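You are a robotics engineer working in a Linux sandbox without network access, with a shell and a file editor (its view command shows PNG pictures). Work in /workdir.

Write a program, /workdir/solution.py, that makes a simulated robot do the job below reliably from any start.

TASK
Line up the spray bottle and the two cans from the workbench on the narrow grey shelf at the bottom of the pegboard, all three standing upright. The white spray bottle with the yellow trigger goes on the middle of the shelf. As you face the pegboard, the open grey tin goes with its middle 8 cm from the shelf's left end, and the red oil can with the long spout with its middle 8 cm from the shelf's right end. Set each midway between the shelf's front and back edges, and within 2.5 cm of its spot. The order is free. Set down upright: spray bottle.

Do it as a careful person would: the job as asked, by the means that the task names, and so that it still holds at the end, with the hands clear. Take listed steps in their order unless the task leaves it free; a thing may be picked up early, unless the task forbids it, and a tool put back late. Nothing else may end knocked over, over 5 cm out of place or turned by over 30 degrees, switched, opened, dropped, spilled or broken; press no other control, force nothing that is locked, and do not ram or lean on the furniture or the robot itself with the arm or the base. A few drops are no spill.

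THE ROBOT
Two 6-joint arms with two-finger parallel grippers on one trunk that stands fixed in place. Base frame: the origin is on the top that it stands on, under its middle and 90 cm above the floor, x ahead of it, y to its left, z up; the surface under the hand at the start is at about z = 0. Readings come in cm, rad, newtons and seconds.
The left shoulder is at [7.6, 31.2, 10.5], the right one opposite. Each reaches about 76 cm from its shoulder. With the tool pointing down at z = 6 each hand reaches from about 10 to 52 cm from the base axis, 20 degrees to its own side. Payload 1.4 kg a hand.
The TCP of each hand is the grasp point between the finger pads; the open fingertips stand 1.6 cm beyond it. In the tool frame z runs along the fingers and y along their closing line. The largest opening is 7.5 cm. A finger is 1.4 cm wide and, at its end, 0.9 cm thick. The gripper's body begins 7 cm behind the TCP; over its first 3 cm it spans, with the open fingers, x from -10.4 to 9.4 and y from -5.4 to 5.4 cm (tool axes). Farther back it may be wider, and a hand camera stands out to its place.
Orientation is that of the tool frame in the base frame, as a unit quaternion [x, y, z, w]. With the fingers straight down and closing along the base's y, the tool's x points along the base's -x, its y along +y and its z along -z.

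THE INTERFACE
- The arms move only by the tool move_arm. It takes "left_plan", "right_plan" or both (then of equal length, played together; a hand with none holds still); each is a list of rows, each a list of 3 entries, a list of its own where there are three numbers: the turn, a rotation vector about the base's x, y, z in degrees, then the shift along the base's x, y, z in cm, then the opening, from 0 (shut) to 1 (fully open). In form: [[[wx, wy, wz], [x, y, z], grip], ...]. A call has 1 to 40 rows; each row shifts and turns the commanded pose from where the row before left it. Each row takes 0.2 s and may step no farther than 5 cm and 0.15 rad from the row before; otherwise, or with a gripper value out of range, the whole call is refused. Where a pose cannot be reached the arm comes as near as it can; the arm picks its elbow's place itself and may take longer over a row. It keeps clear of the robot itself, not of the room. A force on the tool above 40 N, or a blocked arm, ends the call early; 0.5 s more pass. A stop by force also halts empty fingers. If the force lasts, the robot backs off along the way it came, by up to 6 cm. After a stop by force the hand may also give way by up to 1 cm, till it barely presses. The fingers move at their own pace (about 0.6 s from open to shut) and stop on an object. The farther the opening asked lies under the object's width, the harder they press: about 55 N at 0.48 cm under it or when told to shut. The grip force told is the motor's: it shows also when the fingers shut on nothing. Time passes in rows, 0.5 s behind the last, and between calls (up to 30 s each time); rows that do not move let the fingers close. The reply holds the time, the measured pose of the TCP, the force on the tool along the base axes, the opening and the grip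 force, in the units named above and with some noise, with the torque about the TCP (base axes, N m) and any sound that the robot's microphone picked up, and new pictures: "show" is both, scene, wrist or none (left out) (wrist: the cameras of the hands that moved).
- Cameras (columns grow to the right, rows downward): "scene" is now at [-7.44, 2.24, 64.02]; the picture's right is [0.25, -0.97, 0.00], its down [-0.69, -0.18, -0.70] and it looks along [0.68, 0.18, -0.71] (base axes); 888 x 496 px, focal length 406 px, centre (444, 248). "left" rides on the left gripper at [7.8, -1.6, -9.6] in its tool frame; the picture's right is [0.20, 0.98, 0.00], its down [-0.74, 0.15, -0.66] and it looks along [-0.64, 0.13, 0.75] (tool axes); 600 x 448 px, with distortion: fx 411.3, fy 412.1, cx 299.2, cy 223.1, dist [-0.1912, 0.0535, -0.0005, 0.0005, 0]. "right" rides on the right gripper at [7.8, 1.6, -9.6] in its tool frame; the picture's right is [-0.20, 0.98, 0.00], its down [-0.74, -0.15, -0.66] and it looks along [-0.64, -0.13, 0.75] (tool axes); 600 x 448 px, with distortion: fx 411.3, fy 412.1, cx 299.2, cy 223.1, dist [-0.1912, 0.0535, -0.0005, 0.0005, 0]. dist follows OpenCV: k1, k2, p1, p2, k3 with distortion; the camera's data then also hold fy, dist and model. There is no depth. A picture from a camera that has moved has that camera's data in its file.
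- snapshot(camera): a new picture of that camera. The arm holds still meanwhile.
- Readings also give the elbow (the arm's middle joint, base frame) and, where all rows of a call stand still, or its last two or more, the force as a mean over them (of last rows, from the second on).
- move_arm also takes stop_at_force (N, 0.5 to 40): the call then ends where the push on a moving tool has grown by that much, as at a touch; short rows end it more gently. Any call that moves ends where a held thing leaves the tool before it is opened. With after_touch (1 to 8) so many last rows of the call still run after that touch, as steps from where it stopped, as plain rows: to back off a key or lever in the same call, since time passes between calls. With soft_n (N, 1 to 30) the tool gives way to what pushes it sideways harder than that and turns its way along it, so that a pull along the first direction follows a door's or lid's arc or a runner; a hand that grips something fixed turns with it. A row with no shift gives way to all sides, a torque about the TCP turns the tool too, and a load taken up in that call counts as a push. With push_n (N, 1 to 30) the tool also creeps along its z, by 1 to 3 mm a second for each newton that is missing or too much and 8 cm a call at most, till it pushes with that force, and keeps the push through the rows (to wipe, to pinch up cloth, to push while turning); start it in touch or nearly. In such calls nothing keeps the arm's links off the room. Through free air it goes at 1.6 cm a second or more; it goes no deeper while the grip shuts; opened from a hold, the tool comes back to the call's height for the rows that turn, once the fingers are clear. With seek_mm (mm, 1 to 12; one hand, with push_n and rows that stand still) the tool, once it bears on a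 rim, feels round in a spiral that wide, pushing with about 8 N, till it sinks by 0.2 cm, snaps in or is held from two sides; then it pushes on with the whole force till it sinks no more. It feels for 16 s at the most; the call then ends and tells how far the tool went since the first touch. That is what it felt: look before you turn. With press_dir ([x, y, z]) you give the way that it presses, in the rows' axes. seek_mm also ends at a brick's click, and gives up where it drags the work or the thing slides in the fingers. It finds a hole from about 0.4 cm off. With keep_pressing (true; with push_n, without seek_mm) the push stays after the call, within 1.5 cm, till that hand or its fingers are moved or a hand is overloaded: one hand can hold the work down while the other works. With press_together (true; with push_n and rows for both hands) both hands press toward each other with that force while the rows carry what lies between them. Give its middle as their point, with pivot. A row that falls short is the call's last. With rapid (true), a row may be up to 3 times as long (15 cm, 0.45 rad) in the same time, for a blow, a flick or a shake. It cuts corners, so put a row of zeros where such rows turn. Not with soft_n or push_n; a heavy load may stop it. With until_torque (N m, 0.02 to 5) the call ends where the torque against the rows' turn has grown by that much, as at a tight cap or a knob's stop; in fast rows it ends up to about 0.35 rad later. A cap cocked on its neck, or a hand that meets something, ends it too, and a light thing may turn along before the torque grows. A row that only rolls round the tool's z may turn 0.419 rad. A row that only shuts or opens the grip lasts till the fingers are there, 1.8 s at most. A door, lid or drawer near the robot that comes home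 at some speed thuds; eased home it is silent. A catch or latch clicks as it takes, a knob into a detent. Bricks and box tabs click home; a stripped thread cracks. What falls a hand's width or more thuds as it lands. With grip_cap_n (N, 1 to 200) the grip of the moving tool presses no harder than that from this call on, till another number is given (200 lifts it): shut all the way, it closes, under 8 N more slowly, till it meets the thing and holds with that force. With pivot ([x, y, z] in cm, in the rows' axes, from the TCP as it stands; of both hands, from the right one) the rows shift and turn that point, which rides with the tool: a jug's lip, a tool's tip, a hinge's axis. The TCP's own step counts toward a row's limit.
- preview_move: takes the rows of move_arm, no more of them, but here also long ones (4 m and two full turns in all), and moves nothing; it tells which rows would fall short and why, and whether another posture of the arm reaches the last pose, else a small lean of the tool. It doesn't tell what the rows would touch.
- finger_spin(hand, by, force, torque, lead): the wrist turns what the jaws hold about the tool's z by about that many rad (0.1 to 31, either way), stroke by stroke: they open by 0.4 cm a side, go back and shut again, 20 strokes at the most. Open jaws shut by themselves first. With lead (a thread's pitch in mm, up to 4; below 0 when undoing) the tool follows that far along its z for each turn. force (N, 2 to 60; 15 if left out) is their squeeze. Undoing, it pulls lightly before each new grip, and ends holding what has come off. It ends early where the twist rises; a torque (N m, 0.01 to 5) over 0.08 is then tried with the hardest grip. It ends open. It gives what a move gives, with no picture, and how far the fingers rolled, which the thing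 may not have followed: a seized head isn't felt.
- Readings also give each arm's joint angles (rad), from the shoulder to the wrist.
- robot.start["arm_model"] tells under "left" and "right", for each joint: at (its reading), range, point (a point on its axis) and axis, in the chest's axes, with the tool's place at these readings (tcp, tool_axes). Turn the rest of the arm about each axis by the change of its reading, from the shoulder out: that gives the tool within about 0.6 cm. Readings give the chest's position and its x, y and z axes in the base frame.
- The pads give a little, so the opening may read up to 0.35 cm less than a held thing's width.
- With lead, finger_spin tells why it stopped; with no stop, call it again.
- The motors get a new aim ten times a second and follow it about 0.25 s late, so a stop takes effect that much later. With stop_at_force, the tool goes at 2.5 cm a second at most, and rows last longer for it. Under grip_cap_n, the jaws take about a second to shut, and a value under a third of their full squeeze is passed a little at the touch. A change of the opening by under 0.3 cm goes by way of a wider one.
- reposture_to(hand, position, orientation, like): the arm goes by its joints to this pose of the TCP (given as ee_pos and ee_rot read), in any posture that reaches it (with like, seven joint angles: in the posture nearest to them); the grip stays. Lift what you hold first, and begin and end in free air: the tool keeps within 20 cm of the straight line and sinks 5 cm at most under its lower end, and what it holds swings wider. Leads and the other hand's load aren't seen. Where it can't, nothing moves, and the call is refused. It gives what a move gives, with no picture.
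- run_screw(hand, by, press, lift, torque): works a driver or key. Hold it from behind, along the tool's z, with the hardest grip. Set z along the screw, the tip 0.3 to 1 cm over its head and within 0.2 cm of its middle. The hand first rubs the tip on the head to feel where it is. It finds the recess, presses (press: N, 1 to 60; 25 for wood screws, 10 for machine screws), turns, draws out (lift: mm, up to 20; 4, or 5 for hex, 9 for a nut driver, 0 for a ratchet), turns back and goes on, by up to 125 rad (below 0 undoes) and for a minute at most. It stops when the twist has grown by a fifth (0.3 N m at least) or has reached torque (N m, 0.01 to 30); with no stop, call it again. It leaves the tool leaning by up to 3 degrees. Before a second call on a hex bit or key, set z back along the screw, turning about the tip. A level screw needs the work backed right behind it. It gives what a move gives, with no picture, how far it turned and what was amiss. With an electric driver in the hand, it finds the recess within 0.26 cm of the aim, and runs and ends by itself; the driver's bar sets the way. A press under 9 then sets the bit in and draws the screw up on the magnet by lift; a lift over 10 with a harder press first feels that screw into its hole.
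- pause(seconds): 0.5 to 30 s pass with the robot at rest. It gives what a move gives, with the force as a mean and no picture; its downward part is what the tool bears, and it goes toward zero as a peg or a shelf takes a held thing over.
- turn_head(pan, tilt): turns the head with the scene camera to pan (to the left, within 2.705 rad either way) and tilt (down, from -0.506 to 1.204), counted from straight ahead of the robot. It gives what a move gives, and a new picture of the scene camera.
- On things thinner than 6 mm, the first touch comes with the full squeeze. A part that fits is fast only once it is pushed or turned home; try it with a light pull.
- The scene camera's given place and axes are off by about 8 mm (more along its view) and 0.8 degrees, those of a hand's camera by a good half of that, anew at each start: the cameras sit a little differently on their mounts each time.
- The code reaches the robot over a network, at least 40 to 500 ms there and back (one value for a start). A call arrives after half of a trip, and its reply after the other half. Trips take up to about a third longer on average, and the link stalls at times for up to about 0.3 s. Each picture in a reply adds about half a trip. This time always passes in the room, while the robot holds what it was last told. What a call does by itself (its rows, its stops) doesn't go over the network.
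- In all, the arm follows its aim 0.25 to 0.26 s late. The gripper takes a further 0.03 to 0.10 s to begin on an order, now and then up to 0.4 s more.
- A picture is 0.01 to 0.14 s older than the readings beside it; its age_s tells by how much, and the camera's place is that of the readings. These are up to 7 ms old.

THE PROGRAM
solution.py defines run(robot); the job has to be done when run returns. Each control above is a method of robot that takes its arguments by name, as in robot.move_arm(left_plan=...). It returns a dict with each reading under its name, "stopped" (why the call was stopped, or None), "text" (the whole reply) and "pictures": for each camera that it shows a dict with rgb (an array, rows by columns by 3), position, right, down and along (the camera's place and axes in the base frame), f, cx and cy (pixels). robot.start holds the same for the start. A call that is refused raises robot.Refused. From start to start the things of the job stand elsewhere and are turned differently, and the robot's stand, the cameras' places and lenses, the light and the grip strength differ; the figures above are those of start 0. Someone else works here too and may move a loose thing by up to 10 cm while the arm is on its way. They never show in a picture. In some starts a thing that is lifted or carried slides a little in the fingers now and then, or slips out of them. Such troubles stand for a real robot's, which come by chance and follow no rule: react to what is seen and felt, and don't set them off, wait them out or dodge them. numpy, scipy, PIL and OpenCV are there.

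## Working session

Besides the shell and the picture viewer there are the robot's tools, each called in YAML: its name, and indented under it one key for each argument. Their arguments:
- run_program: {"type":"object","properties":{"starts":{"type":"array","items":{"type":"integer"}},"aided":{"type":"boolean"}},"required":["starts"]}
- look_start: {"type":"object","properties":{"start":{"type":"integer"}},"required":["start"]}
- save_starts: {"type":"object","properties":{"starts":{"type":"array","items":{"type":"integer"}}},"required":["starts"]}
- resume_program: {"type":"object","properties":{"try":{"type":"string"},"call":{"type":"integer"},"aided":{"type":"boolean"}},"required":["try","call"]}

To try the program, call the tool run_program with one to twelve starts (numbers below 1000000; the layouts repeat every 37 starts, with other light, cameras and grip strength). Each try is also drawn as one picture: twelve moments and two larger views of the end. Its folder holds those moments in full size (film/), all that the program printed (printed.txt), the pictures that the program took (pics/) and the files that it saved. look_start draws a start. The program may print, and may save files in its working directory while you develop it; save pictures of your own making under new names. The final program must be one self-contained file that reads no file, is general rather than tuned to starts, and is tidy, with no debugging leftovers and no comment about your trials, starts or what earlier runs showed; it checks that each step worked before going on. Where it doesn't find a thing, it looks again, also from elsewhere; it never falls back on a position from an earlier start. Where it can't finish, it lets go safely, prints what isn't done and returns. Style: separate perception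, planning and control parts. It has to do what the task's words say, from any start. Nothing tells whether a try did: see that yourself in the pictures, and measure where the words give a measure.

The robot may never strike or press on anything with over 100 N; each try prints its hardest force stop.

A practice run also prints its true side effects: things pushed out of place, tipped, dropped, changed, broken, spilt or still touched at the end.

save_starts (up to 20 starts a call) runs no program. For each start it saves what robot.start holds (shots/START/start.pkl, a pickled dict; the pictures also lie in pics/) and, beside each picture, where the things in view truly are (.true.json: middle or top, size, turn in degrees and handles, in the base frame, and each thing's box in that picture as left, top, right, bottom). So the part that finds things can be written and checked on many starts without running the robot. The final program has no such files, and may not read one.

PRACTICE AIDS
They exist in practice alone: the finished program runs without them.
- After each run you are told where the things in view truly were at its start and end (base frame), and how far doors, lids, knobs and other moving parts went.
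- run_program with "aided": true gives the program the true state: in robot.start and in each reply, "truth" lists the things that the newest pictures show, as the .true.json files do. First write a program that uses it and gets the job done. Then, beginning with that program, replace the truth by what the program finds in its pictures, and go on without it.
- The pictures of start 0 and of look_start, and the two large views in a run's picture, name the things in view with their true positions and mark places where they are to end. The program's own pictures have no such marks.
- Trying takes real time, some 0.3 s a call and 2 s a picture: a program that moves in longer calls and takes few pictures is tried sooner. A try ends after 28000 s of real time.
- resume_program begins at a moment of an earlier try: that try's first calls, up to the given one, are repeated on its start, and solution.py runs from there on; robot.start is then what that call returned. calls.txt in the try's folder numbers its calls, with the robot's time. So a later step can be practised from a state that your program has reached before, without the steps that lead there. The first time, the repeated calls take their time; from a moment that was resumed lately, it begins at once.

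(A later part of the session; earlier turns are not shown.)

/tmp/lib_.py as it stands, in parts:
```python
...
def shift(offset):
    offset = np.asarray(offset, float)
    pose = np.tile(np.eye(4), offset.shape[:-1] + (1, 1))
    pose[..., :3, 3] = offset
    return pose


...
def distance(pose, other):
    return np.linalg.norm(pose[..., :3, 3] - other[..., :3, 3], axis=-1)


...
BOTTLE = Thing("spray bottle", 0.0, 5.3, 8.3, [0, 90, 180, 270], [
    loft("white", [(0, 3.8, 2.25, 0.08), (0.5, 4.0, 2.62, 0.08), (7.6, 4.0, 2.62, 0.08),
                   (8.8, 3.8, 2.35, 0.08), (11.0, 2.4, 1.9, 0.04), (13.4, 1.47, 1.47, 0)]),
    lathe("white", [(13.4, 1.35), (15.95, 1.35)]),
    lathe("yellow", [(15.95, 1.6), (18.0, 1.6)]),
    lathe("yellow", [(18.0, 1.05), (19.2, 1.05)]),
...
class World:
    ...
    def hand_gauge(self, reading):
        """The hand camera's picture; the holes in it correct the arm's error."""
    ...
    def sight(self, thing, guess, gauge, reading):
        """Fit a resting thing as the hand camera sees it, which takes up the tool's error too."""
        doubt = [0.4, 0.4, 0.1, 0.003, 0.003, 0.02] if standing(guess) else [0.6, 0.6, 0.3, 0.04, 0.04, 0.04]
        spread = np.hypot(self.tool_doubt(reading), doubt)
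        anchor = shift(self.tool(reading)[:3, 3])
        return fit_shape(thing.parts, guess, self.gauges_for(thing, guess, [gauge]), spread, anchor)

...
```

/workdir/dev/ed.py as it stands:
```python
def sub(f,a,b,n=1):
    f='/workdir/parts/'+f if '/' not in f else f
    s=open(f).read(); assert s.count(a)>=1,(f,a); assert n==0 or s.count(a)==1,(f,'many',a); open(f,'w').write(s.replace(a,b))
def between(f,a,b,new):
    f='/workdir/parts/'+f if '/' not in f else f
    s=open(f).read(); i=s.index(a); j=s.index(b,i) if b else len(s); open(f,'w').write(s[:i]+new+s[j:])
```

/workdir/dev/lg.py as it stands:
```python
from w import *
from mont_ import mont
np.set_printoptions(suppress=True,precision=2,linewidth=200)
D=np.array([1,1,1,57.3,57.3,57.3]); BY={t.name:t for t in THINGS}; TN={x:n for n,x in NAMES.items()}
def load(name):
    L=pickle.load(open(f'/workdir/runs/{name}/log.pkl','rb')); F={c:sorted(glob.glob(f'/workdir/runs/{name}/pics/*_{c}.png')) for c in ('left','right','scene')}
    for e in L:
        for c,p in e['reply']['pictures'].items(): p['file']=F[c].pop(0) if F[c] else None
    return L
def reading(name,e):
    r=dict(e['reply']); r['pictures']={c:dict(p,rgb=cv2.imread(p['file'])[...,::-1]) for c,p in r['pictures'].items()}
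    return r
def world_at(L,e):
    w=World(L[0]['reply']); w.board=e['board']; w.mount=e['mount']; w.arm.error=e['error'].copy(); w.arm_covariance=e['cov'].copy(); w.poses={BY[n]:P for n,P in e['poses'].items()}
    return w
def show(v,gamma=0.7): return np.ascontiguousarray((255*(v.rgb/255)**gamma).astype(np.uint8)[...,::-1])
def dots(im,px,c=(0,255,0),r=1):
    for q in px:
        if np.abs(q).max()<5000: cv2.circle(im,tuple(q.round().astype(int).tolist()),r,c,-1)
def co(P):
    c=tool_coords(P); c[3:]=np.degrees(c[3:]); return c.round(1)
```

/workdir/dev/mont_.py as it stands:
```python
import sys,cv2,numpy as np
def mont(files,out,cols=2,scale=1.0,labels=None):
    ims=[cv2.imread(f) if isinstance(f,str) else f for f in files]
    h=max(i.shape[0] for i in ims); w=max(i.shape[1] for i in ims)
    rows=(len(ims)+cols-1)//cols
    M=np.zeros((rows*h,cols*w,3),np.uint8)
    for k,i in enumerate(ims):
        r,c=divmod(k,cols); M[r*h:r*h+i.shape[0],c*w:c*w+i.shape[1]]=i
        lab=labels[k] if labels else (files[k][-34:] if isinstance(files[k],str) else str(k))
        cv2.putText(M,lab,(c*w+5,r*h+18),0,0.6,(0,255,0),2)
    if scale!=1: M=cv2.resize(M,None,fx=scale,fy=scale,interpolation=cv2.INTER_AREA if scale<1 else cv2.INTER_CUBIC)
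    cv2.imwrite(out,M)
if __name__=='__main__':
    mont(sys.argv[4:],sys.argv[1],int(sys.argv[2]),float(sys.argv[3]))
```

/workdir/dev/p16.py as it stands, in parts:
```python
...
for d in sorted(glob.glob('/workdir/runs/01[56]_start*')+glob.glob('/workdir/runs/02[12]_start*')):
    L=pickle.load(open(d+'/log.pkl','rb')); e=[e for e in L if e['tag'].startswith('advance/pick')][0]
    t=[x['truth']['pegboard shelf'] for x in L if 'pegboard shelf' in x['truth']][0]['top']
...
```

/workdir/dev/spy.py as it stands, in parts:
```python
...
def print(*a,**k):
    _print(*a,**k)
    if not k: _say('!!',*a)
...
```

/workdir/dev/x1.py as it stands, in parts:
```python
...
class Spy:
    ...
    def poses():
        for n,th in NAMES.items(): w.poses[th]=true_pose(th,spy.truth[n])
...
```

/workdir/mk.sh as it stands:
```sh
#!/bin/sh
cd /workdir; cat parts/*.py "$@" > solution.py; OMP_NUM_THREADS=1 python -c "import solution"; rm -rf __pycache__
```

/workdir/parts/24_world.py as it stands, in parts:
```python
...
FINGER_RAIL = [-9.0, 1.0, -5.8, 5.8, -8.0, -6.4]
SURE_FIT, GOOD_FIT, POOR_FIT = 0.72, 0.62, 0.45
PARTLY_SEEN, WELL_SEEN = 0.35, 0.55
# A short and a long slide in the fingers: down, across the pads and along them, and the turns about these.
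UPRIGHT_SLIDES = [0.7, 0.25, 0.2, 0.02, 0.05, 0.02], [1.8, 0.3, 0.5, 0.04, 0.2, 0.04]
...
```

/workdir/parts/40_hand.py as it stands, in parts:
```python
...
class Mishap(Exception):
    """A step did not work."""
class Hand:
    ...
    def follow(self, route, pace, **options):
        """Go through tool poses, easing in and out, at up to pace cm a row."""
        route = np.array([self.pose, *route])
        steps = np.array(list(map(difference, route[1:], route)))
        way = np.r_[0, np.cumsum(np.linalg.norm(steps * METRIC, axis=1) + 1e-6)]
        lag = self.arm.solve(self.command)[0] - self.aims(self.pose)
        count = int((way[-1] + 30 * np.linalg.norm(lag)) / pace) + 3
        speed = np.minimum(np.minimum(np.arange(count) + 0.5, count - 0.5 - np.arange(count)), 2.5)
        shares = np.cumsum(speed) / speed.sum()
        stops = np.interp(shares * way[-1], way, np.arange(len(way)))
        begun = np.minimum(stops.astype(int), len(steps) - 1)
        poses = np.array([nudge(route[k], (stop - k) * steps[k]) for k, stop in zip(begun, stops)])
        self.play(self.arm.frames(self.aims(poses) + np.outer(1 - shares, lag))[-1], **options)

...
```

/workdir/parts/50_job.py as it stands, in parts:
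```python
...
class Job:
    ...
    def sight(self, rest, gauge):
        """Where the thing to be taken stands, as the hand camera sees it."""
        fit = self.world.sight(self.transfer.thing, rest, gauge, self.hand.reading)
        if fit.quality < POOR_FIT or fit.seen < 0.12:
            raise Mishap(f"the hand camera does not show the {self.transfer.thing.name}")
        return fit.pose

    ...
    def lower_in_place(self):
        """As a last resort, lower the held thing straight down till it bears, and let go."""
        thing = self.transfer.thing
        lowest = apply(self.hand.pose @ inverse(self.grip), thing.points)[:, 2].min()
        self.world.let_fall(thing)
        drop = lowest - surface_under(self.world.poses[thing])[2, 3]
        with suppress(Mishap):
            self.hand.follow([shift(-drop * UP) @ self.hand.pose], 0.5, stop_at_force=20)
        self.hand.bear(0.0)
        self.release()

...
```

View /tmp/a.png

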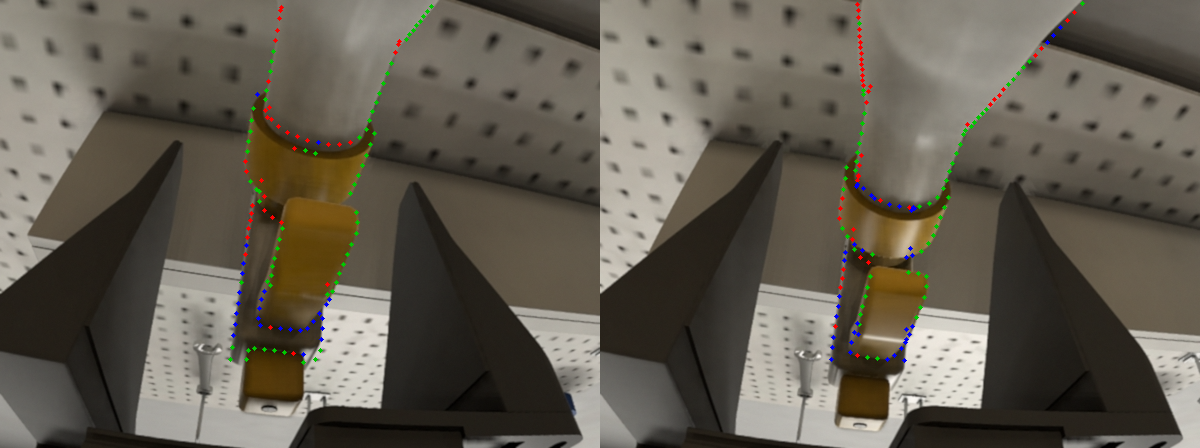

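```bash
cd /workdir/dev; cat > /tmp/t.py <<'EOF'
from lg import *
import re
Q={}
for f in glob.glob('/workdir/runs/02[3-9]*/log.txt')+glob.glob('/workdir/runs/03*/log.txt'):
    for m in re.finditer(r'sight (\w+) q([\d.]+) s([\d.]+) err \[(.*?)\]',open(f).read()):
        e=np.linalg.norm(np.array(m[4].split(),float)[:2]); Q.setdefault(m[1],[]).append((float(m[2]),float(m[3]),e))
for k,v in Q.items():
    v=np.array(v); g=v[v[:,2]<0.7]; print(k,len(g),'good q pct',np.percentile(g[:,0],[0,1,5,25,50]),'bad',v[v[:,2]>=0.7].round(2).tolist()[:14])
rng=np.random.default_rng(0); R={}
for d in sorted(glob.glob('/workdir/runs/032*')):
    name=d.split('/')[-1]; L=load(name)
    for e in L:
        if e['tag'].endswith('pick') and 'left' in e['reply']['pictures'] and e['grip'] is None and rng.random()<.7:
            w=world_at(L,e); th=BY[e['thing']]; g=w.hand_gauge(reading(name,e)); P=w.poses[th]
            for r in (2.5,4,7):
                a=rng.uniform(0,6.3); f=w.sight(th,shift([r*np.cos(a),r*np.sin(a),0])@P,g,e['reply'])
                if distance(f.pose,P)>1 and f.seen>.12: R.setdefault(th.name[:3],[]).append((f.quality,f.seen,r))
for k,v in R.items():
    v=np.array(v); print(k,len(v),'wrong q pct',np.percentile(v[:,0],[50,75,90,95,100]),'>.45',(v[:,0]>.45).sum(),'>.35',(v[:,0]>.35).sum())
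EOF
OMP_NUM_THREADS=1 PYTHONPATH=.:$PYTHONPATH python /tmp/t.py
```

```text
oil 253 good q pct [0.43 0.49 0.59 0.71 0.76] bad [[0.83, 0.44, 0.78], [0.77, 0.5, 0.74], [0.73, 0.51, 0.95], [0.81, 0.45, 0.77], [0.77, 0.42, 0.74], [0.72, 0.43, 0.75]]
spr 305 good q pct [0.07 0.15 0.47 0.6  0.73] bad [[0.15, 0.53, 0.85], [0.53, 0.51, 0.71]]
gre 262 good q pct [0.52 0.59 0.62 0.7  0.76] bad [[0.35, 0.65, 9.68], [0.74, 0.61, 0.8]]
gre 41 wrong q pct [0.42 0.59 0.76 0.77 0.88] >.45 18 >.35 29
oil 42 wrong q pct [0.28 0.56 0.65 0.69 0.74] >.45 12 >.35 18
spr 68 wrong q pct [0.13 0.17 0.23 0.27 0.45] >.45 1 >.35 2
```

```bash
cd /workdir/dev; cat > /tmp/e.py <<'EOF'
from ed import *
J='50_job.py'
sub(J,'''        fit = self.world.sight(self.transfer.thing, rest, gauge, self.hand.reading)
        if fit.quality < POOR_FIT or fit.seen < 0.12:
            raise Mishap(f"the hand camera does not show the {self.transfer.thing.name}")
''','''        thing = self.transfer.thing
        fit = self.world.sight(thing, rest, gauge, self.hand.reading)
        if fit.quality < (FAINT_FIT if thing is BOTTLE else POOR_FIT) or fit.seen < 0.12:
            raise Mishap(f"the hand camera does not show the {thing.name}")
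''')
sub('24_world.py','SURE_FIT, GOOD_FIT, POOR_FIT = 0.72, 0.62, 0.45\n','SURE_FIT, GOOD_FIT, POOR_FIT = 0.72, 0.62, 0.45\nFAINT_FIT = 0.35            # enough for the white bottle close up before the white board\n')
sub('40_hand.py','''        route = np.array([self.pose, *route])
        steps''','''        if self.out_of_reach:
            self.lead = np.zeros(6)
        route = np.array([self.pose, *route])
        steps''')
EOF
PYTHONPATH=.:$PYTHONPATH python /tmp/e.py; cd ..; ./mk.sh dev/spy.py; awk 'length>112' parts/*.py
```

```text
(no output)
```

run_program:
  starts: [161,164,165,166,167,168,169,170,171,172]
  aided: true

```text
start 161: the program ran to its end; ended at 387 s after 190 calls; force stops 0; side effects: none; picture: runs/033_start161/film.png
truly, at the start (base frame, cm): degreaser spray bottle middle [40.9, 28.8, 11.2], turned 0.0 degrees; pegboard shelf top [47.7, 42.0, 25.8], turned -90.0 degrees; nut tin middle [22.5, 47.7, 3.0], turned 84.0 degrees; oil can middle [23.5, 18.1, 9.4], turned -170.0 degrees; bench scale middle [42.3, -25.0, 0.9], turned -90.0 degrees; bench scale tare button middle [33.7, -30.5, 1.9], slid to -0.0 (shut 0.0, open 0.2); socket switch middle [53.4, -30.5, 18.7], turned to -7.0 degrees (shut -7.0, open 7.0); second socket switch middle [53.4, -33.5, 18.7], turned to 7.0 degrees (shut -7.0, open 7.0); clogged sanding disc middle [25.0, -9.5, 0.1], turned -60.0 degrees; degreaser spray bottle trigger middle [37.8, 28.8, 18.0], turned to -0.0 degrees (shut 0.0, open 20.0); ink pad lid middle [31.6, -43.9, 0.2], turned to 180.0 degrees (shut 0.0, open 180.0); blue backing pad middle [42.3, -22.0, 55.0], turned 30.0 degrees
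truly, at the end (base frame, cm): degreaser spray bottle middle [47.0, 42.0, 37.0], turned 10.0 degrees; pegboard shelf top [47.7, 42.0, 25.8], turned -90.0 degrees; nut tin middle [48.0, 58.1, 28.8], turned 96.0 degrees; oil can middle [48.1, 25.9, 35.2], turned -148.0 degrees; bench scale middle [42.3, -25.0, 0.9], turned -90.0 degrees; bench scale tare button middle [33.7, -30.5, 1.9], slid to -0.0 (shut 0.0, open 0.2); socket switch middle [53.4, -30.5, 18.7], turned to -7.0 degrees (shut -7.0, open 7.0); second socket switch middle [53.4, -33.5, 18.7], turned to 7.0 degrees (shut -7.0, open 7.0); clogged sanding disc middle [25.0, -9.5, 0.1], turned -60.0 degrees; degreaser spray bottle trigger middle [44.0, 41.5, 43.8], turned to -0.0 degrees (shut 0.0, open 20.0); ink pad lid middle [31.6, -43.9, 0.2], turned to 180.0 degrees (shut 0.0, open 180.0); blue backing pad middle [42.3, -22.0, 55.0], turned 30.0 degrees; spanner middle [50.8, 25.6, 57.2], turned 168.0 degrees
truly, parts that move: bench scale tare button slides from 0 (shut) to 2 (open) mm: -0 at the start, -0 to -0 on the way, -0 at the end; socket switch turns from -7 (shut) to 7 (open) degrees: -7 at the start, -7 to -7 on the way, -7 at the end; second socket switch turns from -7 (shut) to 7 (open) degrees: 7 at the start, 7 to 7 on the way, 7 at the end; degreaser spray bottle trigger turns from 0 (shut) to 20 (open) degrees: -0 at the start, -0 to -0 on the way, -0 at the end; ink pad lid turns from 0 (shut) to 180 (open) degrees: 180 at the start, 180 to 180 on the way, 180 at the end
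Looking again: a move ended early (the arm fell short).

start 164: the program ran to its end; ended at 388 s after 192 calls; force stops 0; side effects: none; picture: runs/033_start164/film.png
truly, at the start (base frame, cm): degreaser spray bottle middle [25.0, 14.1, 11.2], turned 0.0 degrees; pegboard shelf top [52.7, 27.0, 25.8], turned -90.0 degrees; nut tin middle [43.6, 28.0, 3.0], turned 94.0 degrees; oil can middle [41.0, -6.9, 9.4], turned 102.0 degrees; clogged sanding disc middle [30.0, -24.5, 0.1], turned -60.0 degrees; bench scale middle [47.3, -40.0, 0.9], turned -90.0 degrees; degreaser spray bottle trigger middle [21.9, 14.1, 18.0], turned to -0.0 degrees (shut 0.0, open 20.0); bench scale tare button middle [38.7, -45.5, 1.9], slid to -0.0 (shut 0.0, open 0.2); socket switch middle [58.4, -45.5, 18.7], turned to -7.0 degrees (shut -7.0, open 7.0); ink pad lid middle [36.6, -58.9, 0.2], turned to 180.0 degrees (shut 0.0, open 180.0); rubber stamp middle [26.8, -63.0, 3.9], turned -90.0 degrees; ink pad middle [36.6, -66.0, 0.7], turned 0.0 degrees
truly, at the end (base frame, cm): degreaser spray bottle middle [52.3, 27.0, 37.0], turned 0.0 degrees; pegboard shelf top [52.7, 27.0, 25.8], turned -90.0 degrees; nut tin middle [52.7, 43.0, 28.8], turned 117.0 degrees; oil can middle [53.0, 11.2, 35.2], turned 141.0 degrees; clogged sanding disc middle [30.0, -24.5, 0.1], turned -60.0 degrees; bench scale middle [47.3, -40.0, 0.9], turned -90.0 degrees; bench scale tare button middle [38.7, -45.5, 1.9], slid to -0.0 (shut 0.0, open 0.2); socket switch middle [58.4, -45.5, 18.7], turned to -7.0 degrees (shut -7.0, open 7.0); second socket switch middle [58.4, -48.5, 18.7], turned to 7.0 degrees (shut -7.0, open 7.0); degreaser spray bottle trigger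 middle [49.3, 27.0, 43.8], turned to -0.0 degrees (shut 0.0, open 20.0)
truly, parts that move: degreaser spray bottle trigger turns from 0 (shut) to 20 (open) degrees: -0 at the start, -0 to -0 on the way, -0 at the end; bench scale tare button slides from 0 (shut) to 2 (open) mm: -0 at the start, -0 to -0 on the way, -0 at the end; socket switch turns from -7 (shut) to 7 (open) degrees: -7 at the start, -7 to -7 on the way, -7 at the end; ink pad lid turns from 0 (shut) to 180 (open) degrees: 180 at the start, 180 to 180 on the way, 180 at the end; second socket switch turns from -7 (shut) to 7 (open) degrees: 7 at the start, 7 to 7 on the way, 7 at the end

start 165: the program ran to its end; ended at 360 s after 158 calls; force stops 0; side effects: none; picture: runs/033_start165/film.png
truly, at the start (base frame, cm): degreaser spray bottle middle [36.3, 14.9, 11.2], turned 0.0 degrees; pegboard shelf top [47.7, 27.0, 25.8], turned -90.0 degrees; nut tin middle [32.1, 30.4, 3.0], turned 7.0 degrees; oil can middle [36.7, -8.8, 9.4], turned -92.0 degrees; clogged sanding disc middle [25.0, -24.5, 0.1], turned -60.0 degrees; bench scale middle [42.3, -40.0, 0.9], turned -90.0 degrees; degreaser spray bottle trigger middle [33.2, 14.9, 18.0], turned to -0.0 degrees (shut 0.0, open 20.0)
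truly, at the end (base frame, cm): degreaser spray bottle middle [47.4, 27.0, 37.0], turned 1.0 degrees; pegboard shelf top [47.7, 27.0, 25.8], turned -90.0 degrees; nut tin middle [47.9, 42.9, 28.8], turned -7.0 degrees; oil can middle [48.1, 11.0, 35.2], turned 0.0 degrees; clogged sanding disc middle [25.0, -24.5, 0.1], turned -60.0 degrees; bench scale middle [42.3, -40.0, 0.9], turned -90.0 degrees; degreaser spray bottle trigger middle [44.4, 26.9, 43.8], turned to -0.0 degrees (shut 0.0, open 20.0)
truly, parts that move: degreaser spray bottle trigger turns from 0 (shut) to 20 (open) degrees: -0 at the start, -0 to -0 on the way, -0 at the end; bench scale tare button slides from 0 (shut) to 2 (open) mm: -0 at the start, -0 to -0 on the way, -0 at the end; socket switch turns from -7 (shut) to 7 (open) degrees: -7 at the start, -7 to -7 on the way, -7 at the end; second socket switch turns from -7 (shut) to 7 (open) degrees: 7 at the start, 7 to 7 on the way, 7 at the end; ink pad lid turns from 0 (shut) to 180 (open) degrees: 180 at the start, 180 to 180 on the way, 180 at the end
Looking again: the grey tin is not where it was thought to be.

start 166: the program ran to its end; ended at 356 s after 147 calls; force stops 0; side effects: none; picture: runs/033_start166/film.png
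truly, at the start (base frame, cm): degreaser spray bottle middle [45.1, 19.0, 11.2], turned 0.0 degrees; pegboard shelf top [52.7, 27.0, 25.8], turned -90.0 degrees; nut tin middle [35.8, 32.9, 3.0], turned -4.0 degrees; oil can middle [46.9, 3.7, 9.4], turned -14.0 degrees; degreaser spray bottle trigger middle [42.0, 19.0, 18.0], turned to -0.0 degrees (shut 0.0, open 20.0); clogged sanding disc middle [30.0, -24.5, 0.1], turned -60.0 degrees; bench scale middle [47.3, -40.0, 0.9], turned -90.0 degrees; bench scale tare button middle [38.7, -45.5, 1.9], slid to -0.0 (shut 0.0, open 0.2); socket switch middle [58.4, -45.5, 18.7], turned to -7.0 degrees (shut -7.0, open 7.0)
truly, at the end (base frame, cm): degreaser spray bottle middle [52.3, 26.9, 37.0], turned 0.0 degrees; pegboard shelf top [52.7, 27.0, 25.8], turned -90.0 degrees; nut tin middle [53.2, 43.0, 28.8], turned -12.0 degrees; oil can middle [53.1, 11.1, 35.2], turned 70.0 degrees; clogged sanding disc middle [30.0, -24.5, 0.1], turned -60.0 degrees; bench scale middle [47.3, -40.0, 0.9], turned -90.0 degrees; bench scale tare button middle [38.7, -45.5, 1.9], slid to -0.0 (shut 0.0, open 0.2); socket switch middle [58.4, -45.5, 18.7], turned to -7.0 degrees (shut -7.0, open 7.0); ink pad lid middle [36.6, -58.9, 0.2], turned to 180.0 degrees (shut 0.0, open 180.0); degreaser spray bottle trigger middle [49.2, 26.9, 43.8], turned to -0.0 degrees (shut 0.0, open 20.0); ink pad middle [36.6, -66.0, 0.7], turned 0.0 degrees; blue backing pad middle [47.3, -37.0, 55.0], turned 30.0 degrees; masking tape middle [55.2, 58.8, 61.8], turned 79.0 degrees
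truly, parts that move: degreaser spray bottle trigger turns from 0 (shut) to 20 (open) degrees: -0 at the start, -0 to -0 on the way, -0 at the end; bench scale tare button slides from 0 (shut) to 2 (open) mm: -0 at the start, -0 to -0 on the way, -0 at the end; socket switch turns from -7 (shut) to 7 (open) degrees: -7 at the start, -7 to -7 on the way, -7 at the end; ink pad lid turns from 0 (shut) to 180 (open) degrees: 180 at the start, 180 to 180 on the way, 180 at the end; second socket switch turns from -7 (shut) to 7 (open) degrees: 7 at the start, 7 to 7 on the way, 7 at the end

start 167: the program ran to its end; ended at 487 s after 206 calls; force stops 0; side effects: none; picture: runs/033_start167/film.png
truly, at the start (base frame, cm): degreaser spray bottle middle [31.6, 20.1, 11.2], turned 0.0 degrees; pegboard shelf top [52.7, 22.0, 25.8], turned -90.0 degrees; nut tin middle [47.0, 26.9, 3.0], turned 98.0 degrees; oil can middle [46.4, 2.5, 9.4], turned 167.0 degrees; degreaser spray bottle trigger middle [28.5, 20.1, 18.0], turned to -0.0 degrees (shut 0.0, open 20.0); clogged sanding disc middle [30.0, -29.5, 0.1], turned -60.0 degrees; bench scale middle [47.3, -45.0, 0.9], turned -90.0 degrees; bench scale tare button middle [38.7, -50.5, 1.9], slid to -0.0 (shut 0.0, open 0.2); ink pad lid middle [36.6, -63.9, 0.2], turned to 180.0 degrees (shut 0.0, open 180.0); rubber stamp middle [26.8, -68.0, 3.9], turned -90.0 degrees; blue backing pad middle [47.3, -42.0, 55.0], turned 30.0 degrees; ink pad middle [36.6, -71.0, 0.7], turned 0.0 degrees
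truly, at the end (base frame, cm): degreaser spray bottle middle [52.1, 22.0, 37.0], turned 0.0 degrees; pegboard shelf top [52.7, 22.0, 25.8], turned -90.0 degrees; nut tin middle [52.8, 37.8, 28.8], turned 115.0 degrees; oil can middle [52.9, 6.1, 35.2], turned -153.0 degrees; clogged sanding disc middle [30.0, -29.5, 0.1], turned -60.0 degrees; bench scale middle [47.3, -45.0, 0.9], turned -90.0 degrees; bench scale tare button middle [38.7, -50.5, 1.9], slid to -0.0 (shut 0.0, open 0.2); degreaser spray bottle trigger middle [49.1, 22.0, 43.8], turned to -0.0 degrees (shut 0.0, open 20.0)
truly, parts that move: degreaser spray bottle trigger turns from 0 (shut) to 20 (open) degrees: -0 at the start, -0 to -0 on the way, -0 at the end; bench scale tare button slides from 0 (shut) to 2 (open) mm: -0 at the start, -0 to -0 on the way, -0 at the end; ink pad lid turns from 0 (shut) to 180 (open) degrees: 180 at the start, 180 to 180 on the way, 180 at the end

start 168: the program ran to its end; ended at 264 s after 119 calls; force stops 0; side effects: none; picture: runs/033_start168/film.png
truly, at the start (base frame, cm): degreaser spray bottle middle [39.8, 14.1, 11.2], turned 0.0 degrees; pegboard shelf top [52.7, 27.0, 25.8], turned -90.0 degrees; nut tin middle [50.6, 26.1, 3.0], turned -85.0 degrees; oil can middle [45.4, -1.0, 9.4], turned -179.0 degrees; clogged sanding disc middle [30.0, -24.5, 0.1], turned -60.0 degrees; bench scale middle [47.3, -40.0, 0.9], turned -90.0 degrees; degreaser spray bottle trigger middle [36.7, 14.1, 18.0], turned to -0.0 degrees (shut 0.0, open 20.0); bench scale tare button middle [38.7, -45.5, 1.9], slid to -0.0 (shut 0.0, open 0.2)
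truly, at the end (base frame, cm): degreaser spray bottle middle [52.2, 27.1, 37.0], turned 2.0 degrees; pegboard shelf top [52.7, 27.0, 25.8], turned -90.0 degrees; nut tin middle [53.6, 31.9, 3.0], turned -84.0 degrees; oil can middle [53.2, 11.0, 35.2], turned -97.0 degrees; clogged sanding disc middle [30.0, -24.5, 0.1], turned -60.0 degrees; bench scale middle [47.3, -40.0, 0.9], turned -90.0 degrees; bench scale tare button middle [38.7, -45.5, 1.9], slid to -0.0 (shut 0.0, open 0.2); socket switch middle [58.4, -45.5, 18.7], turned to -7.0 degrees (shut -7.0, open 7.0); degreaser spray bottle trigger middle [49.1, 27.0, 43.8], turned to -0.0 degrees (shut 0.0, open 20.0); masking tape middle [55.2, 58.8, 61.8], turned 79.0 degrees
truly, parts that move: degreaser spray bottle trigger turns from 0 (shut) to 20 (open) degrees: -0 at the start, -0 to -0 on the way, -0 at the end; bench scale tare button slides from 0 (shut) to 2 (open) mm: -0 at the start, -0 to -0 on the way, -0 at the end; socket switch turns from -7 (shut) to 7 (open) degrees: -7 at the start, -7 to -7 on the way, -7 at the end; second socket switch turns from -7 (shut) to 7 (open) degrees: 7 at the start, 7 to 7 on the way, 7 at the end
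Looking again: the grey tin is not where it was thought to be.
Looking again: what is left is out of sight or out of reach.
Looking again: what is left is out of sight or out of reach.
Looking again: what is left is out of sight or out of reach.
Not done: the grey tin does not stand on its spot.

start 169: the program ran to its end; ended at 292 s after 150 calls; force stops 0; side effects: none; picture: runs/033_start169/film.png
truly, at the start (base frame, cm): degreaser spray bottle middle [45.8, 30.3, 11.2], turned 0.0 degrees; pegboard shelf top [52.7, 37.0, 25.8], turned -90.0 degrees; nut tin middle [32.5, 36.0, 3.0], turned 90.0 degrees; oil can middle [41.4, 18.4, 9.4], turned 88.0 degrees; bench scale tare button middle [38.7, -35.5, 1.9], slid to -0.0 (shut 0.0, open 0.2); bench scale middle [47.3, -30.0, 0.9], turned -90.0 degrees; socket switch middle [58.4, -35.5, 18.7], turned to -7.0 degrees (shut -7.0, open 7.0); clogged sanding disc middle [30.0, -14.5, 0.1], turned -60.0 degrees; ink pad lid middle [36.6, -48.9, 0.2], turned to 180.0 degrees (shut 0.0, open 180.0); degreaser spray bottle trigger middle [42.7, 30.3, 18.0], turned to -0.0 degrees (shut 0.0, open 20.0); blue backing pad middle [47.3, -27.0, 55.0], turned 30.0 degrees
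truly, at the end (base frame, cm): degreaser spray bottle middle [52.3, 37.0, 37.0], turned 1.0 degrees; pegboard shelf top [52.7, 37.0, 25.8], turned -90.0 degrees; nut tin middle [53.1, 53.0, 28.8], turned 111.0 degrees; oil can middle [52.8, 20.9, 35.2], turned 136.0 degrees; bench scale tare button middle [38.7, -35.5, 1.9], slid to -0.0 (shut 0.0, open 0.2); bench scale middle [47.3, -30.0, 0.9], turned -90.0 degrees; socket switch middle [58.4, -35.5, 18.7], turned to -7.0 degrees (shut -7.0, open 7.0); clogged sanding disc middle [30.0, -14.5, 0.1], turned -60.0 degrees; ink pad lid middle [36.6, -48.9, 0.2], turned to 180.0 degrees (shut 0.0, open 180.0); degreaser spray bottle trigger middle [49.2, 37.0, 43.8], turned to -0.0 degrees (shut 0.0, open 20.0); blue backing pad middle [47.3, -27.0, 55.0], turned 30.0 degrees
truly, parts that move: bench scale tare button slides from 0 (shut) to 2 (open) mm: -0 at the start, -0 to -0 on the way, -0 at the end; socket switch turns from -7 (shut) to 7 (open) degrees: -7 at the start, -7 to -7 on the way, -7 at the end; ink pad lid turns from 0 (shut) to 180 (open) degrees: 180 at the start, 180 to 180 on the way, 180 at the end; degreaser spray bottle trigger turns from 0 (shut) to 20 (open) degrees: -0 at the start, -0 to -0 on the way, -0 at the end

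start 170: the program ran to its end; ended at 381 s after 170 calls; force stops 0; side effects: none; picture: runs/033_start170/film.png
truly, at the start (base frame, cm): degreaser spray bottle middle [43.2, 14.3, 11.2], turned 0.0 degrees; pegboard shelf top [47.7, 27.0, 25.8], turned -90.0 degrees; nut tin middle [26.1, 29.4, 3.0], turned 7.0 degrees; oil can middle [36.5, -5.3, 9.4], turned 101.0 degrees; clogged sanding disc middle [25.0, -24.5, 0.1], turned -60.0 degrees; bench scale middle [42.3, -40.0, 0.9], turned -90.0 degrees; degreaser spray bottle trigger middle [40.1, 14.3, 18.0], turned to -0.0 degrees (shut 0.0, open 20.0)
truly, at the end (base frame, cm): degreaser spray bottle middle [46.9, 26.9, 37.0], turned 1.0 degrees; pegboard shelf top [47.7, 27.0, 25.8], turned -90.0 degrees; nut tin middle [47.7, 42.8, 28.8], turned 60.0 degrees; oil can middle [47.7, 11.6, 35.2], turned 147.0 degrees; clogged sanding disc middle [25.0, -24.5, 0.1], turned -60.0 degrees; bench scale middle [42.3, -40.0, 0.9], turned -90.0 degrees; degreaser spray bottle trigger middle [43.8, 26.9, 43.8], turned to -0.0 degrees (shut 0.0, open 20.0)
truly, parts that move: degreaser spray bottle trigger turns from 0 (shut) to 20 (open) degrees: -0 at the start, -0 to -0 on the way, -0 at the end

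start 171: the program ran to its end; ended at 332 s after 152 calls; force stops 0; side effects: none; picture: runs/033_start171/film.png
truly, at the start (base frame, cm): degreaser spray bottle middle [44.0, 19.9, 11.2], turned 0.0 degrees; nut tin middle [36.8, 32.0, 3.0], turned 8.0 degrees; oil can middle [32.1, 15.1, 9.4], turned 105.0 degrees; bench scale tare button middle [38.7, -35.5, 1.9], slid to -0.0 (shut 0.0, open 0.2); bench scale middle [47.3, -30.0, 0.9], turned -90.0 degrees; degreaser spray bottle trigger middle [40.9, 19.9, 18.0], turned to -0.0 degrees (shut 0.0, open 20.0); clogged sanding disc middle [30.0, -14.5, 0.1], turned -60.0 degrees; ink pad lid middle [36.6, -48.9, 0.2], turned to 180.0 degrees (shut 0.0, open 180.0); ink pad middle [36.6, -56.0, 0.7], turned 0.0 degrees; measuring jug middle [47.8, -69.0, 7.3], turned -120.0 degrees
truly, at the end (base frame, cm): degreaser spray bottle middle [52.2, 37.3, 37.0], turned 1.0 degrees; pegboard shelf top [52.7, 37.0, 25.8], turned -90.0 degrees; nut tin middle [52.8, 53.0, 28.8], turned 12.0 degrees; oil can middle [52.9, 21.3, 35.2], turned 134.0 degrees; bench scale tare button middle [38.7, -35.5, 1.9], slid to -0.0 (shut 0.0, open 0.2); bench scale middle [47.3, -30.0, 0.9], turned -90.0 degrees; clogged sanding disc middle [30.0, -14.5, 0.1], turned -60.0 degrees; ink pad lid middle [36.6, -48.9, 0.2], turned to 180.0 degrees (shut 0.0, open 180.0); degreaser spray bottle trigger middle [49.2, 37.3, 43.8], turned to -0.0 degrees (shut 0.0, open 20.0); ink pad middle [36.6, -56.0, 0.7], turned 0.0 degrees; measuring jug middle [47.8, -69.0, 7.3], turned -120.0 degrees; blue backing pad middle [47.3, -27.0, 55.0], turned 30.0 degrees
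truly, parts that move: bench scale tare button slides from 0 (shut) to 2 (open) mm: -0 at the start, -0 to -0 on the way, -0 at the end; degreaser spray bottle trigger turns from 0 (shut) to 20 (open) degrees: -0 at the start, -0 to -0 on the way, -0 at the end; ink pad lid turns from 0 (shut) to 180 (open) degrees: 180 at the start, 180 to 180 on the way, 180 at the end

start 172: the program ran to its end; ended at 329 s after 166 calls; force stops 0; side effects: none; picture: runs/033_start172/film.png
truly, at the start (base frame, cm): degreaser spray bottle middle [38.4, 17.0, 11.2], turned 0.0 degrees; pegboard shelf top [52.7, 27.0, 25.8], turned -90.0 degrees; nut tin middle [38.9, 33.8, 3.0], turned -6.0 degrees; oil can middle [50.0, 11.0, 9.4], turned 9.0 degrees; degreaser spray bottle trigger middle [35.3, 17.0, 18.0], turned to -0.0 degrees (shut 0.0, open 20.0); bench scale middle [47.3, -40.0, 0.9], turned -90.0 degrees; clogged sanding disc middle [30.0, -24.5, 0.1], turned -60.0 degrees; bench scale tare button middle [38.7, -45.5, 1.9], slid to -0.0 (shut 0.0, open 0.2)
truly, at the end (base frame, cm): degreaser spray bottle middle [52.0, 26.9, 37.0], turned 4.0 degrees; pegboard shelf top [52.7, 27.0, 25.8], turned -90.0 degrees; nut tin middle [53.1, 43.3, 28.8], turned 22.0 degrees; oil can middle [53.2, 11.1, 35.2], turned 57.0 degrees; bench scale middle [47.3, -40.0, 0.9], turned -90.0 degrees; clogged sanding disc middle [30.0, -24.5, 0.1], turned -60.0 degrees; bench scale tare button middle [38.7, -45.5, 1.9], slid to -0.0 (shut 0.0, open 0.2); socket switch middle [58.4, -45.5, 18.7], turned to -7.0 degrees (shut -7.0, open 7.0); degreaser spray bottle trigger middle [48.9, 26.7, 43.8], turned to -0.0 degrees (shut 0.0, open 20.0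); masking tape middle [55.2, 58.8, 61.8], turned 79.0 degrees
truly, parts that move: degreaser spray bottle trigger turns from 0 (shut) to 20 (open) degrees: -0 at the start, -0 to -0 on the way, -0 at the end; bench scale tare button slides from 0 (shut) to 2 (open) mm: -0 at the start, -0 to -0 on the way, -0 at the end; socket switch turns from -7 (shut) to 7 (open) degrees: -7 at the start, -7 to -7 on the way, -7 at the end
```

```bash
cd /workdir/dev; python sm.py 033 | cut -c1-420; tail -22 /workdir/runs/033_start168/log.txt | sed 's/advance\///;s/  */ /g' | cut -c1-170; cat p1.py
```

```text
# 033_start161 t386 n 191 gre [0.3 0.1 0. ] spr [-0.7  0.   0.1] oil [ 0.4 -0.1  0.1]
    13:spr z14 p-7 54:gre z5 p30 <60 ]  left hand out of reach, approached as far a> <61 ]  left hand out of reach, approached as far a> <62 ]  left hand out of reach, approached as far a> <63 left hand out of reach, approached as far as t> <65 ]  left hand out of reach, approached as far a> <66 ]  left hand out of reach, approached as far a> <67 ]  left hand out of reach, approached as far a> <68 ]  left hand out of
# 033_start164 t388 n 193 gre [0. 0. 0.] spr [-0.4  0.   0.1] oil [0.3 0.2 0.1]
    7:gre z5 p33 50:oil z10 p10 101:spr z20 p45 STG 142:spr z14 p-7
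# 033_start165 t359 n 159 gre [ 0.2 -0.1  0. ] spr [-0.3  0.   0.1] oil [0.4 0.  0.1]
    7:spr z14 p-4 49:gre z5 p36 [56 grey tin is not where it was thought to be] 61:gre z5 p36 104:oil z10 p15
# 033_start166 t356 n 148 gre [0.5 0.  0. ] spr [-0.4 -0.1  0.1] oil [0.4 0.1 0.1]
    7:spr z14 p-7 51:gre z5 p33 97:oil z10 p10
# 033_start167 t487 n 207 gre [ 0.1 -0.2  0. ] spr [-0.6  0.   0.1] oil [0.2 0.1 0.1]
    15:oil z10 p5 74:spr z20 p45 STG 112:spr z14 p-7 157:gre z5 p33
# 033_start168 t264 n 120 gre [  0.9 -11.1 -25.8] spr [-0.5  0.1  0.1] oil [0.5 0.  0.1]
    7:spr z14 p-4 50:oil z10 p10 100:gre z5 p30 [109 grey tin is not where it was thought to be] [115 Looking again: what is left is out of sigh] [117 Looking again: what is left is out of sigh] [119 Looking again: what is left is out of sigh] [119 Not done: the grey tin does not stand on i]
# 033_start169 t292 n 151 gre [0.4 0.  0. ] spr [-0.4  0.   0.1] oil [ 0.1 -0.1  0.1]
    7:spr z14 p-7 55:oil z10 p15 101:gre z5 p27
# 033_start170 t381 n 171 gre [ 0.  -0.2  0. ] spr [-0.8 -0.1  0.1] oil [0.  0.6 0.1]
    7:spr z14 p-7 53:gre z5 p36 95:oil z10 p10
# 033_start171 t332 n 153 gre [0.1 0.  0. ] spr [-0.5  0.3  0.1] oil [0.2 0.3 0.1]
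    7:oil z10 p15 58:spr z14 p-7 107:gre z5 p27
# 033_start172 t328 n 167 gre [0.4 0.3 0. ] spr [-0.7 -0.1  0.1] oil [0.5 0.1 0.1]
    7:spr z14 p-4 49:gre z5 p33 97:oil z10 p10
 fit_resting gre q0.06 s0.58 err [-2.99 -5.85 0.02] tilt 0.0/0 yaw 84 true [53.6, 31.9, 3.0] 0.2s
!! Looking again: the grey tin is not where it was thought to be.
110 t236 next_transfer/survey/travel rows 9 [38.8 36.2 17.1 18.7 -0.7 33.7] w 4.26 lead [0. 0. 0. 0. 0. 0.] F [ 0. -0. -2.] 
111 t237 next_transfer/survey/travel/watch/look rows 1 both [38.8 36.2 17.1 18.7 -0.7 33.7] w 4.26 lead [0. 0. 0. 0. 0. 0.] F [ 0. -1. -1.] 
 hand_gauge holes 28 doubt [0.3 0.4 0.5 1.4 1.2 1.3] 0.2s
112 t240 next_transfer/survey/travel rows 9 [31.2 42.5 25.7 22. -0.6 37.5] w 4.26 lead [0. 0. 0. 0. 0. 0.] F [-0. -1. -3.] 
113 t241 next_transfer/survey/travel/watch/look rows 1 both [31.2 42.5 25.7 22. -0.6 37.5] w 4.26 lead [0. 0. 0. 0. 0. 0.] F [-0. -1. -2.] 
 hand_gauge holes 91 doubt [0.1 0.1 0.1 0.1 0.1 0.2] 0.1s
114 t244 next_transfer/survey/travel rows 9 [24.6 48.3 33.2 25.4 -0.5 41.5] w 4.26 lead [0. 0. 0. 0. 0. 0.] F [ 0. -2. -4.] 
115 t245 next_transfer/survey/look rows 1 both [24.6 48.3 33.2 25.4 -0.5 41.5] w 4.26 lead [0. 0. 0. 0. 0. 0.] F [ 1. -2. -2.] 
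 hand_gauge holes 98 doubt [0.1 0.1 0.1 0.1 0.2 0.2] 0.1s
 search gre q0.82 s1.00 err [0.2 0.09 0.02] tilt 0.0/0 yaw 84 true [53.6, 31.9, 3.0] 0.5s
!! Looking again: what is left is out of sight or out of reach.
116 t254 next_transfer/survey/travel rows 3 [24.6 48.2 33.4 24.8 -0.6 41.4] w 4.26 lead [0. 0. 0. 0. 0. 0.] F [0. 1. 2.] 
117 t255 next_transfer/survey/look rows 1 both [24.6 48.2 33.4 24.8 -0.6 41.4] w 4.26 lead [0. 0. 0. 0. 0. 0.] F [0. 0. 3.] 
 hand_gauge holes 96 doubt [0.1 0.1 0.1 0.1 0.2 0.2] 0.2s
!! Looking again: what is left is out of sight or out of reach.
118 t263 next_transfer/survey/travel rows 3 [24.6 48.3 33.4 25.1 -0.5 41.3] w 4.26 lead [0. 0. 0. 0. 0. 0.] F [-1. -0. -4.] 
119 t264 next_transfer/survey/look rows 1 both [24.7 48.3 33.4 25.1 -0.5 41.3] w 4.26 lead [0. 0. 0. 0. 0. 0.] F [-1. -0. -3.] 
 hand_gauge holes 95 doubt [0.1 0.1 0.1 0.1 0.2 0.2] 0.1s
!! Looking again: what is left is out of sight or out of reach.
!! Not done: the grey tin does not stand on its spot.
import time; t0=time.time()
from w import *
np.set_printoptions(suppress=True,precision=1,linewidth=200)
def co(P):
    c=tool_coords(P); c[3:]=np.degrees(c[3:]); return c
def pinfo(space,path,load):
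    if not path: return 'NO ROUTE'
    T=np.array(path)
    g=space.clearance(T,None if load is None else T@load,load is not None and not standing(T[0]@load))
    return 'n%d %.1f'%(len(path),g.min())
def simulate(w,todo,routes=True):
    home=look_poses(w)[0]; out=[]
    for _ in range(7):
        if not todo: break
        t0=time.time(); p=choose_transfer(w,todo)
        if not p: out.append('   STUCK %s %.0fs'%([t.name for t in todo],time.time()-t0)); break
        t1=time.time(); th=p.thing
        pick=w.poses[th]@p.grasp; op=opening_at(p.hold,w.poses[th]); place=p.target@p.grasp
        s=' %-4s%s h%d %2.0f %.0fs '%(th.name[:3],' ' if on_shelf(p.target) else 'STG' if standing(p.target) else 'LIE',[h.grasps is p.hold.grasps for h in HOLDS[th]].index(True),p.cost,t1-t0)+str(co(p.grasp).round(1)[[0,2,3,5]])+str(co(pick)[3:].round())+str(co(place).round())
        if routes:
            sp=Space(w,op); ent=best_entries(Space(w,op,th),w.poses[th][None],pick[None])[0][0]; r1=plan_route(sp,home,ent)
            sp2=Space(w,p.hold.width,th)
            r2=plan_route(sp2,standing_off(w,w.poses[th])@p.grasp,standing_off(w,p.target)@p.grasp,inverse(p.grasp))
            s+=' | '+pinfo(sp,r1,None)+' | '+pinfo(sp2,r2,inverse(p.grasp))
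        w.poses[th]=p.target
        if routes:
            op=opening_at(p.hold,p.target); cur=best_entries(Space(w,op,th),p.target[None],place[None])[0][0]; up=plan_rise(Space(w,op),cur,BOTTLE.height)
            sp3=Space(w,op,floor=0 if up is None else BOTTLE.height); s+=' | '+('' if up else 'NORISE ')+pinfo(sp3,plan_route(sp3,up[-1] if up else cur,home),None)+' %.0fs'%(time.time()-t1)
        out.append(s)
        if on_shelf(p.target): todo.remove(th)
    return out
if __name__=='__main__':
  print('import %.1f'%(time.time()-t0),[[len(h.grasps) for h in HOLDS[t]] for t in THINGS],[[h.width.round(1) for h in HOLDS[t]] for t in THINGS])
  for i in (map(int,sys.argv[1:]) if sys.argv[1:] else range(37)):
    w,s=true_world(i); out=simulate(w,list(THINGS),False)
    print(i,*[l for l in out if 'spr' in l or 'STUCK' in l or 'STG' in l],sep='\n  ' if len(out)>3 else ' ')
```

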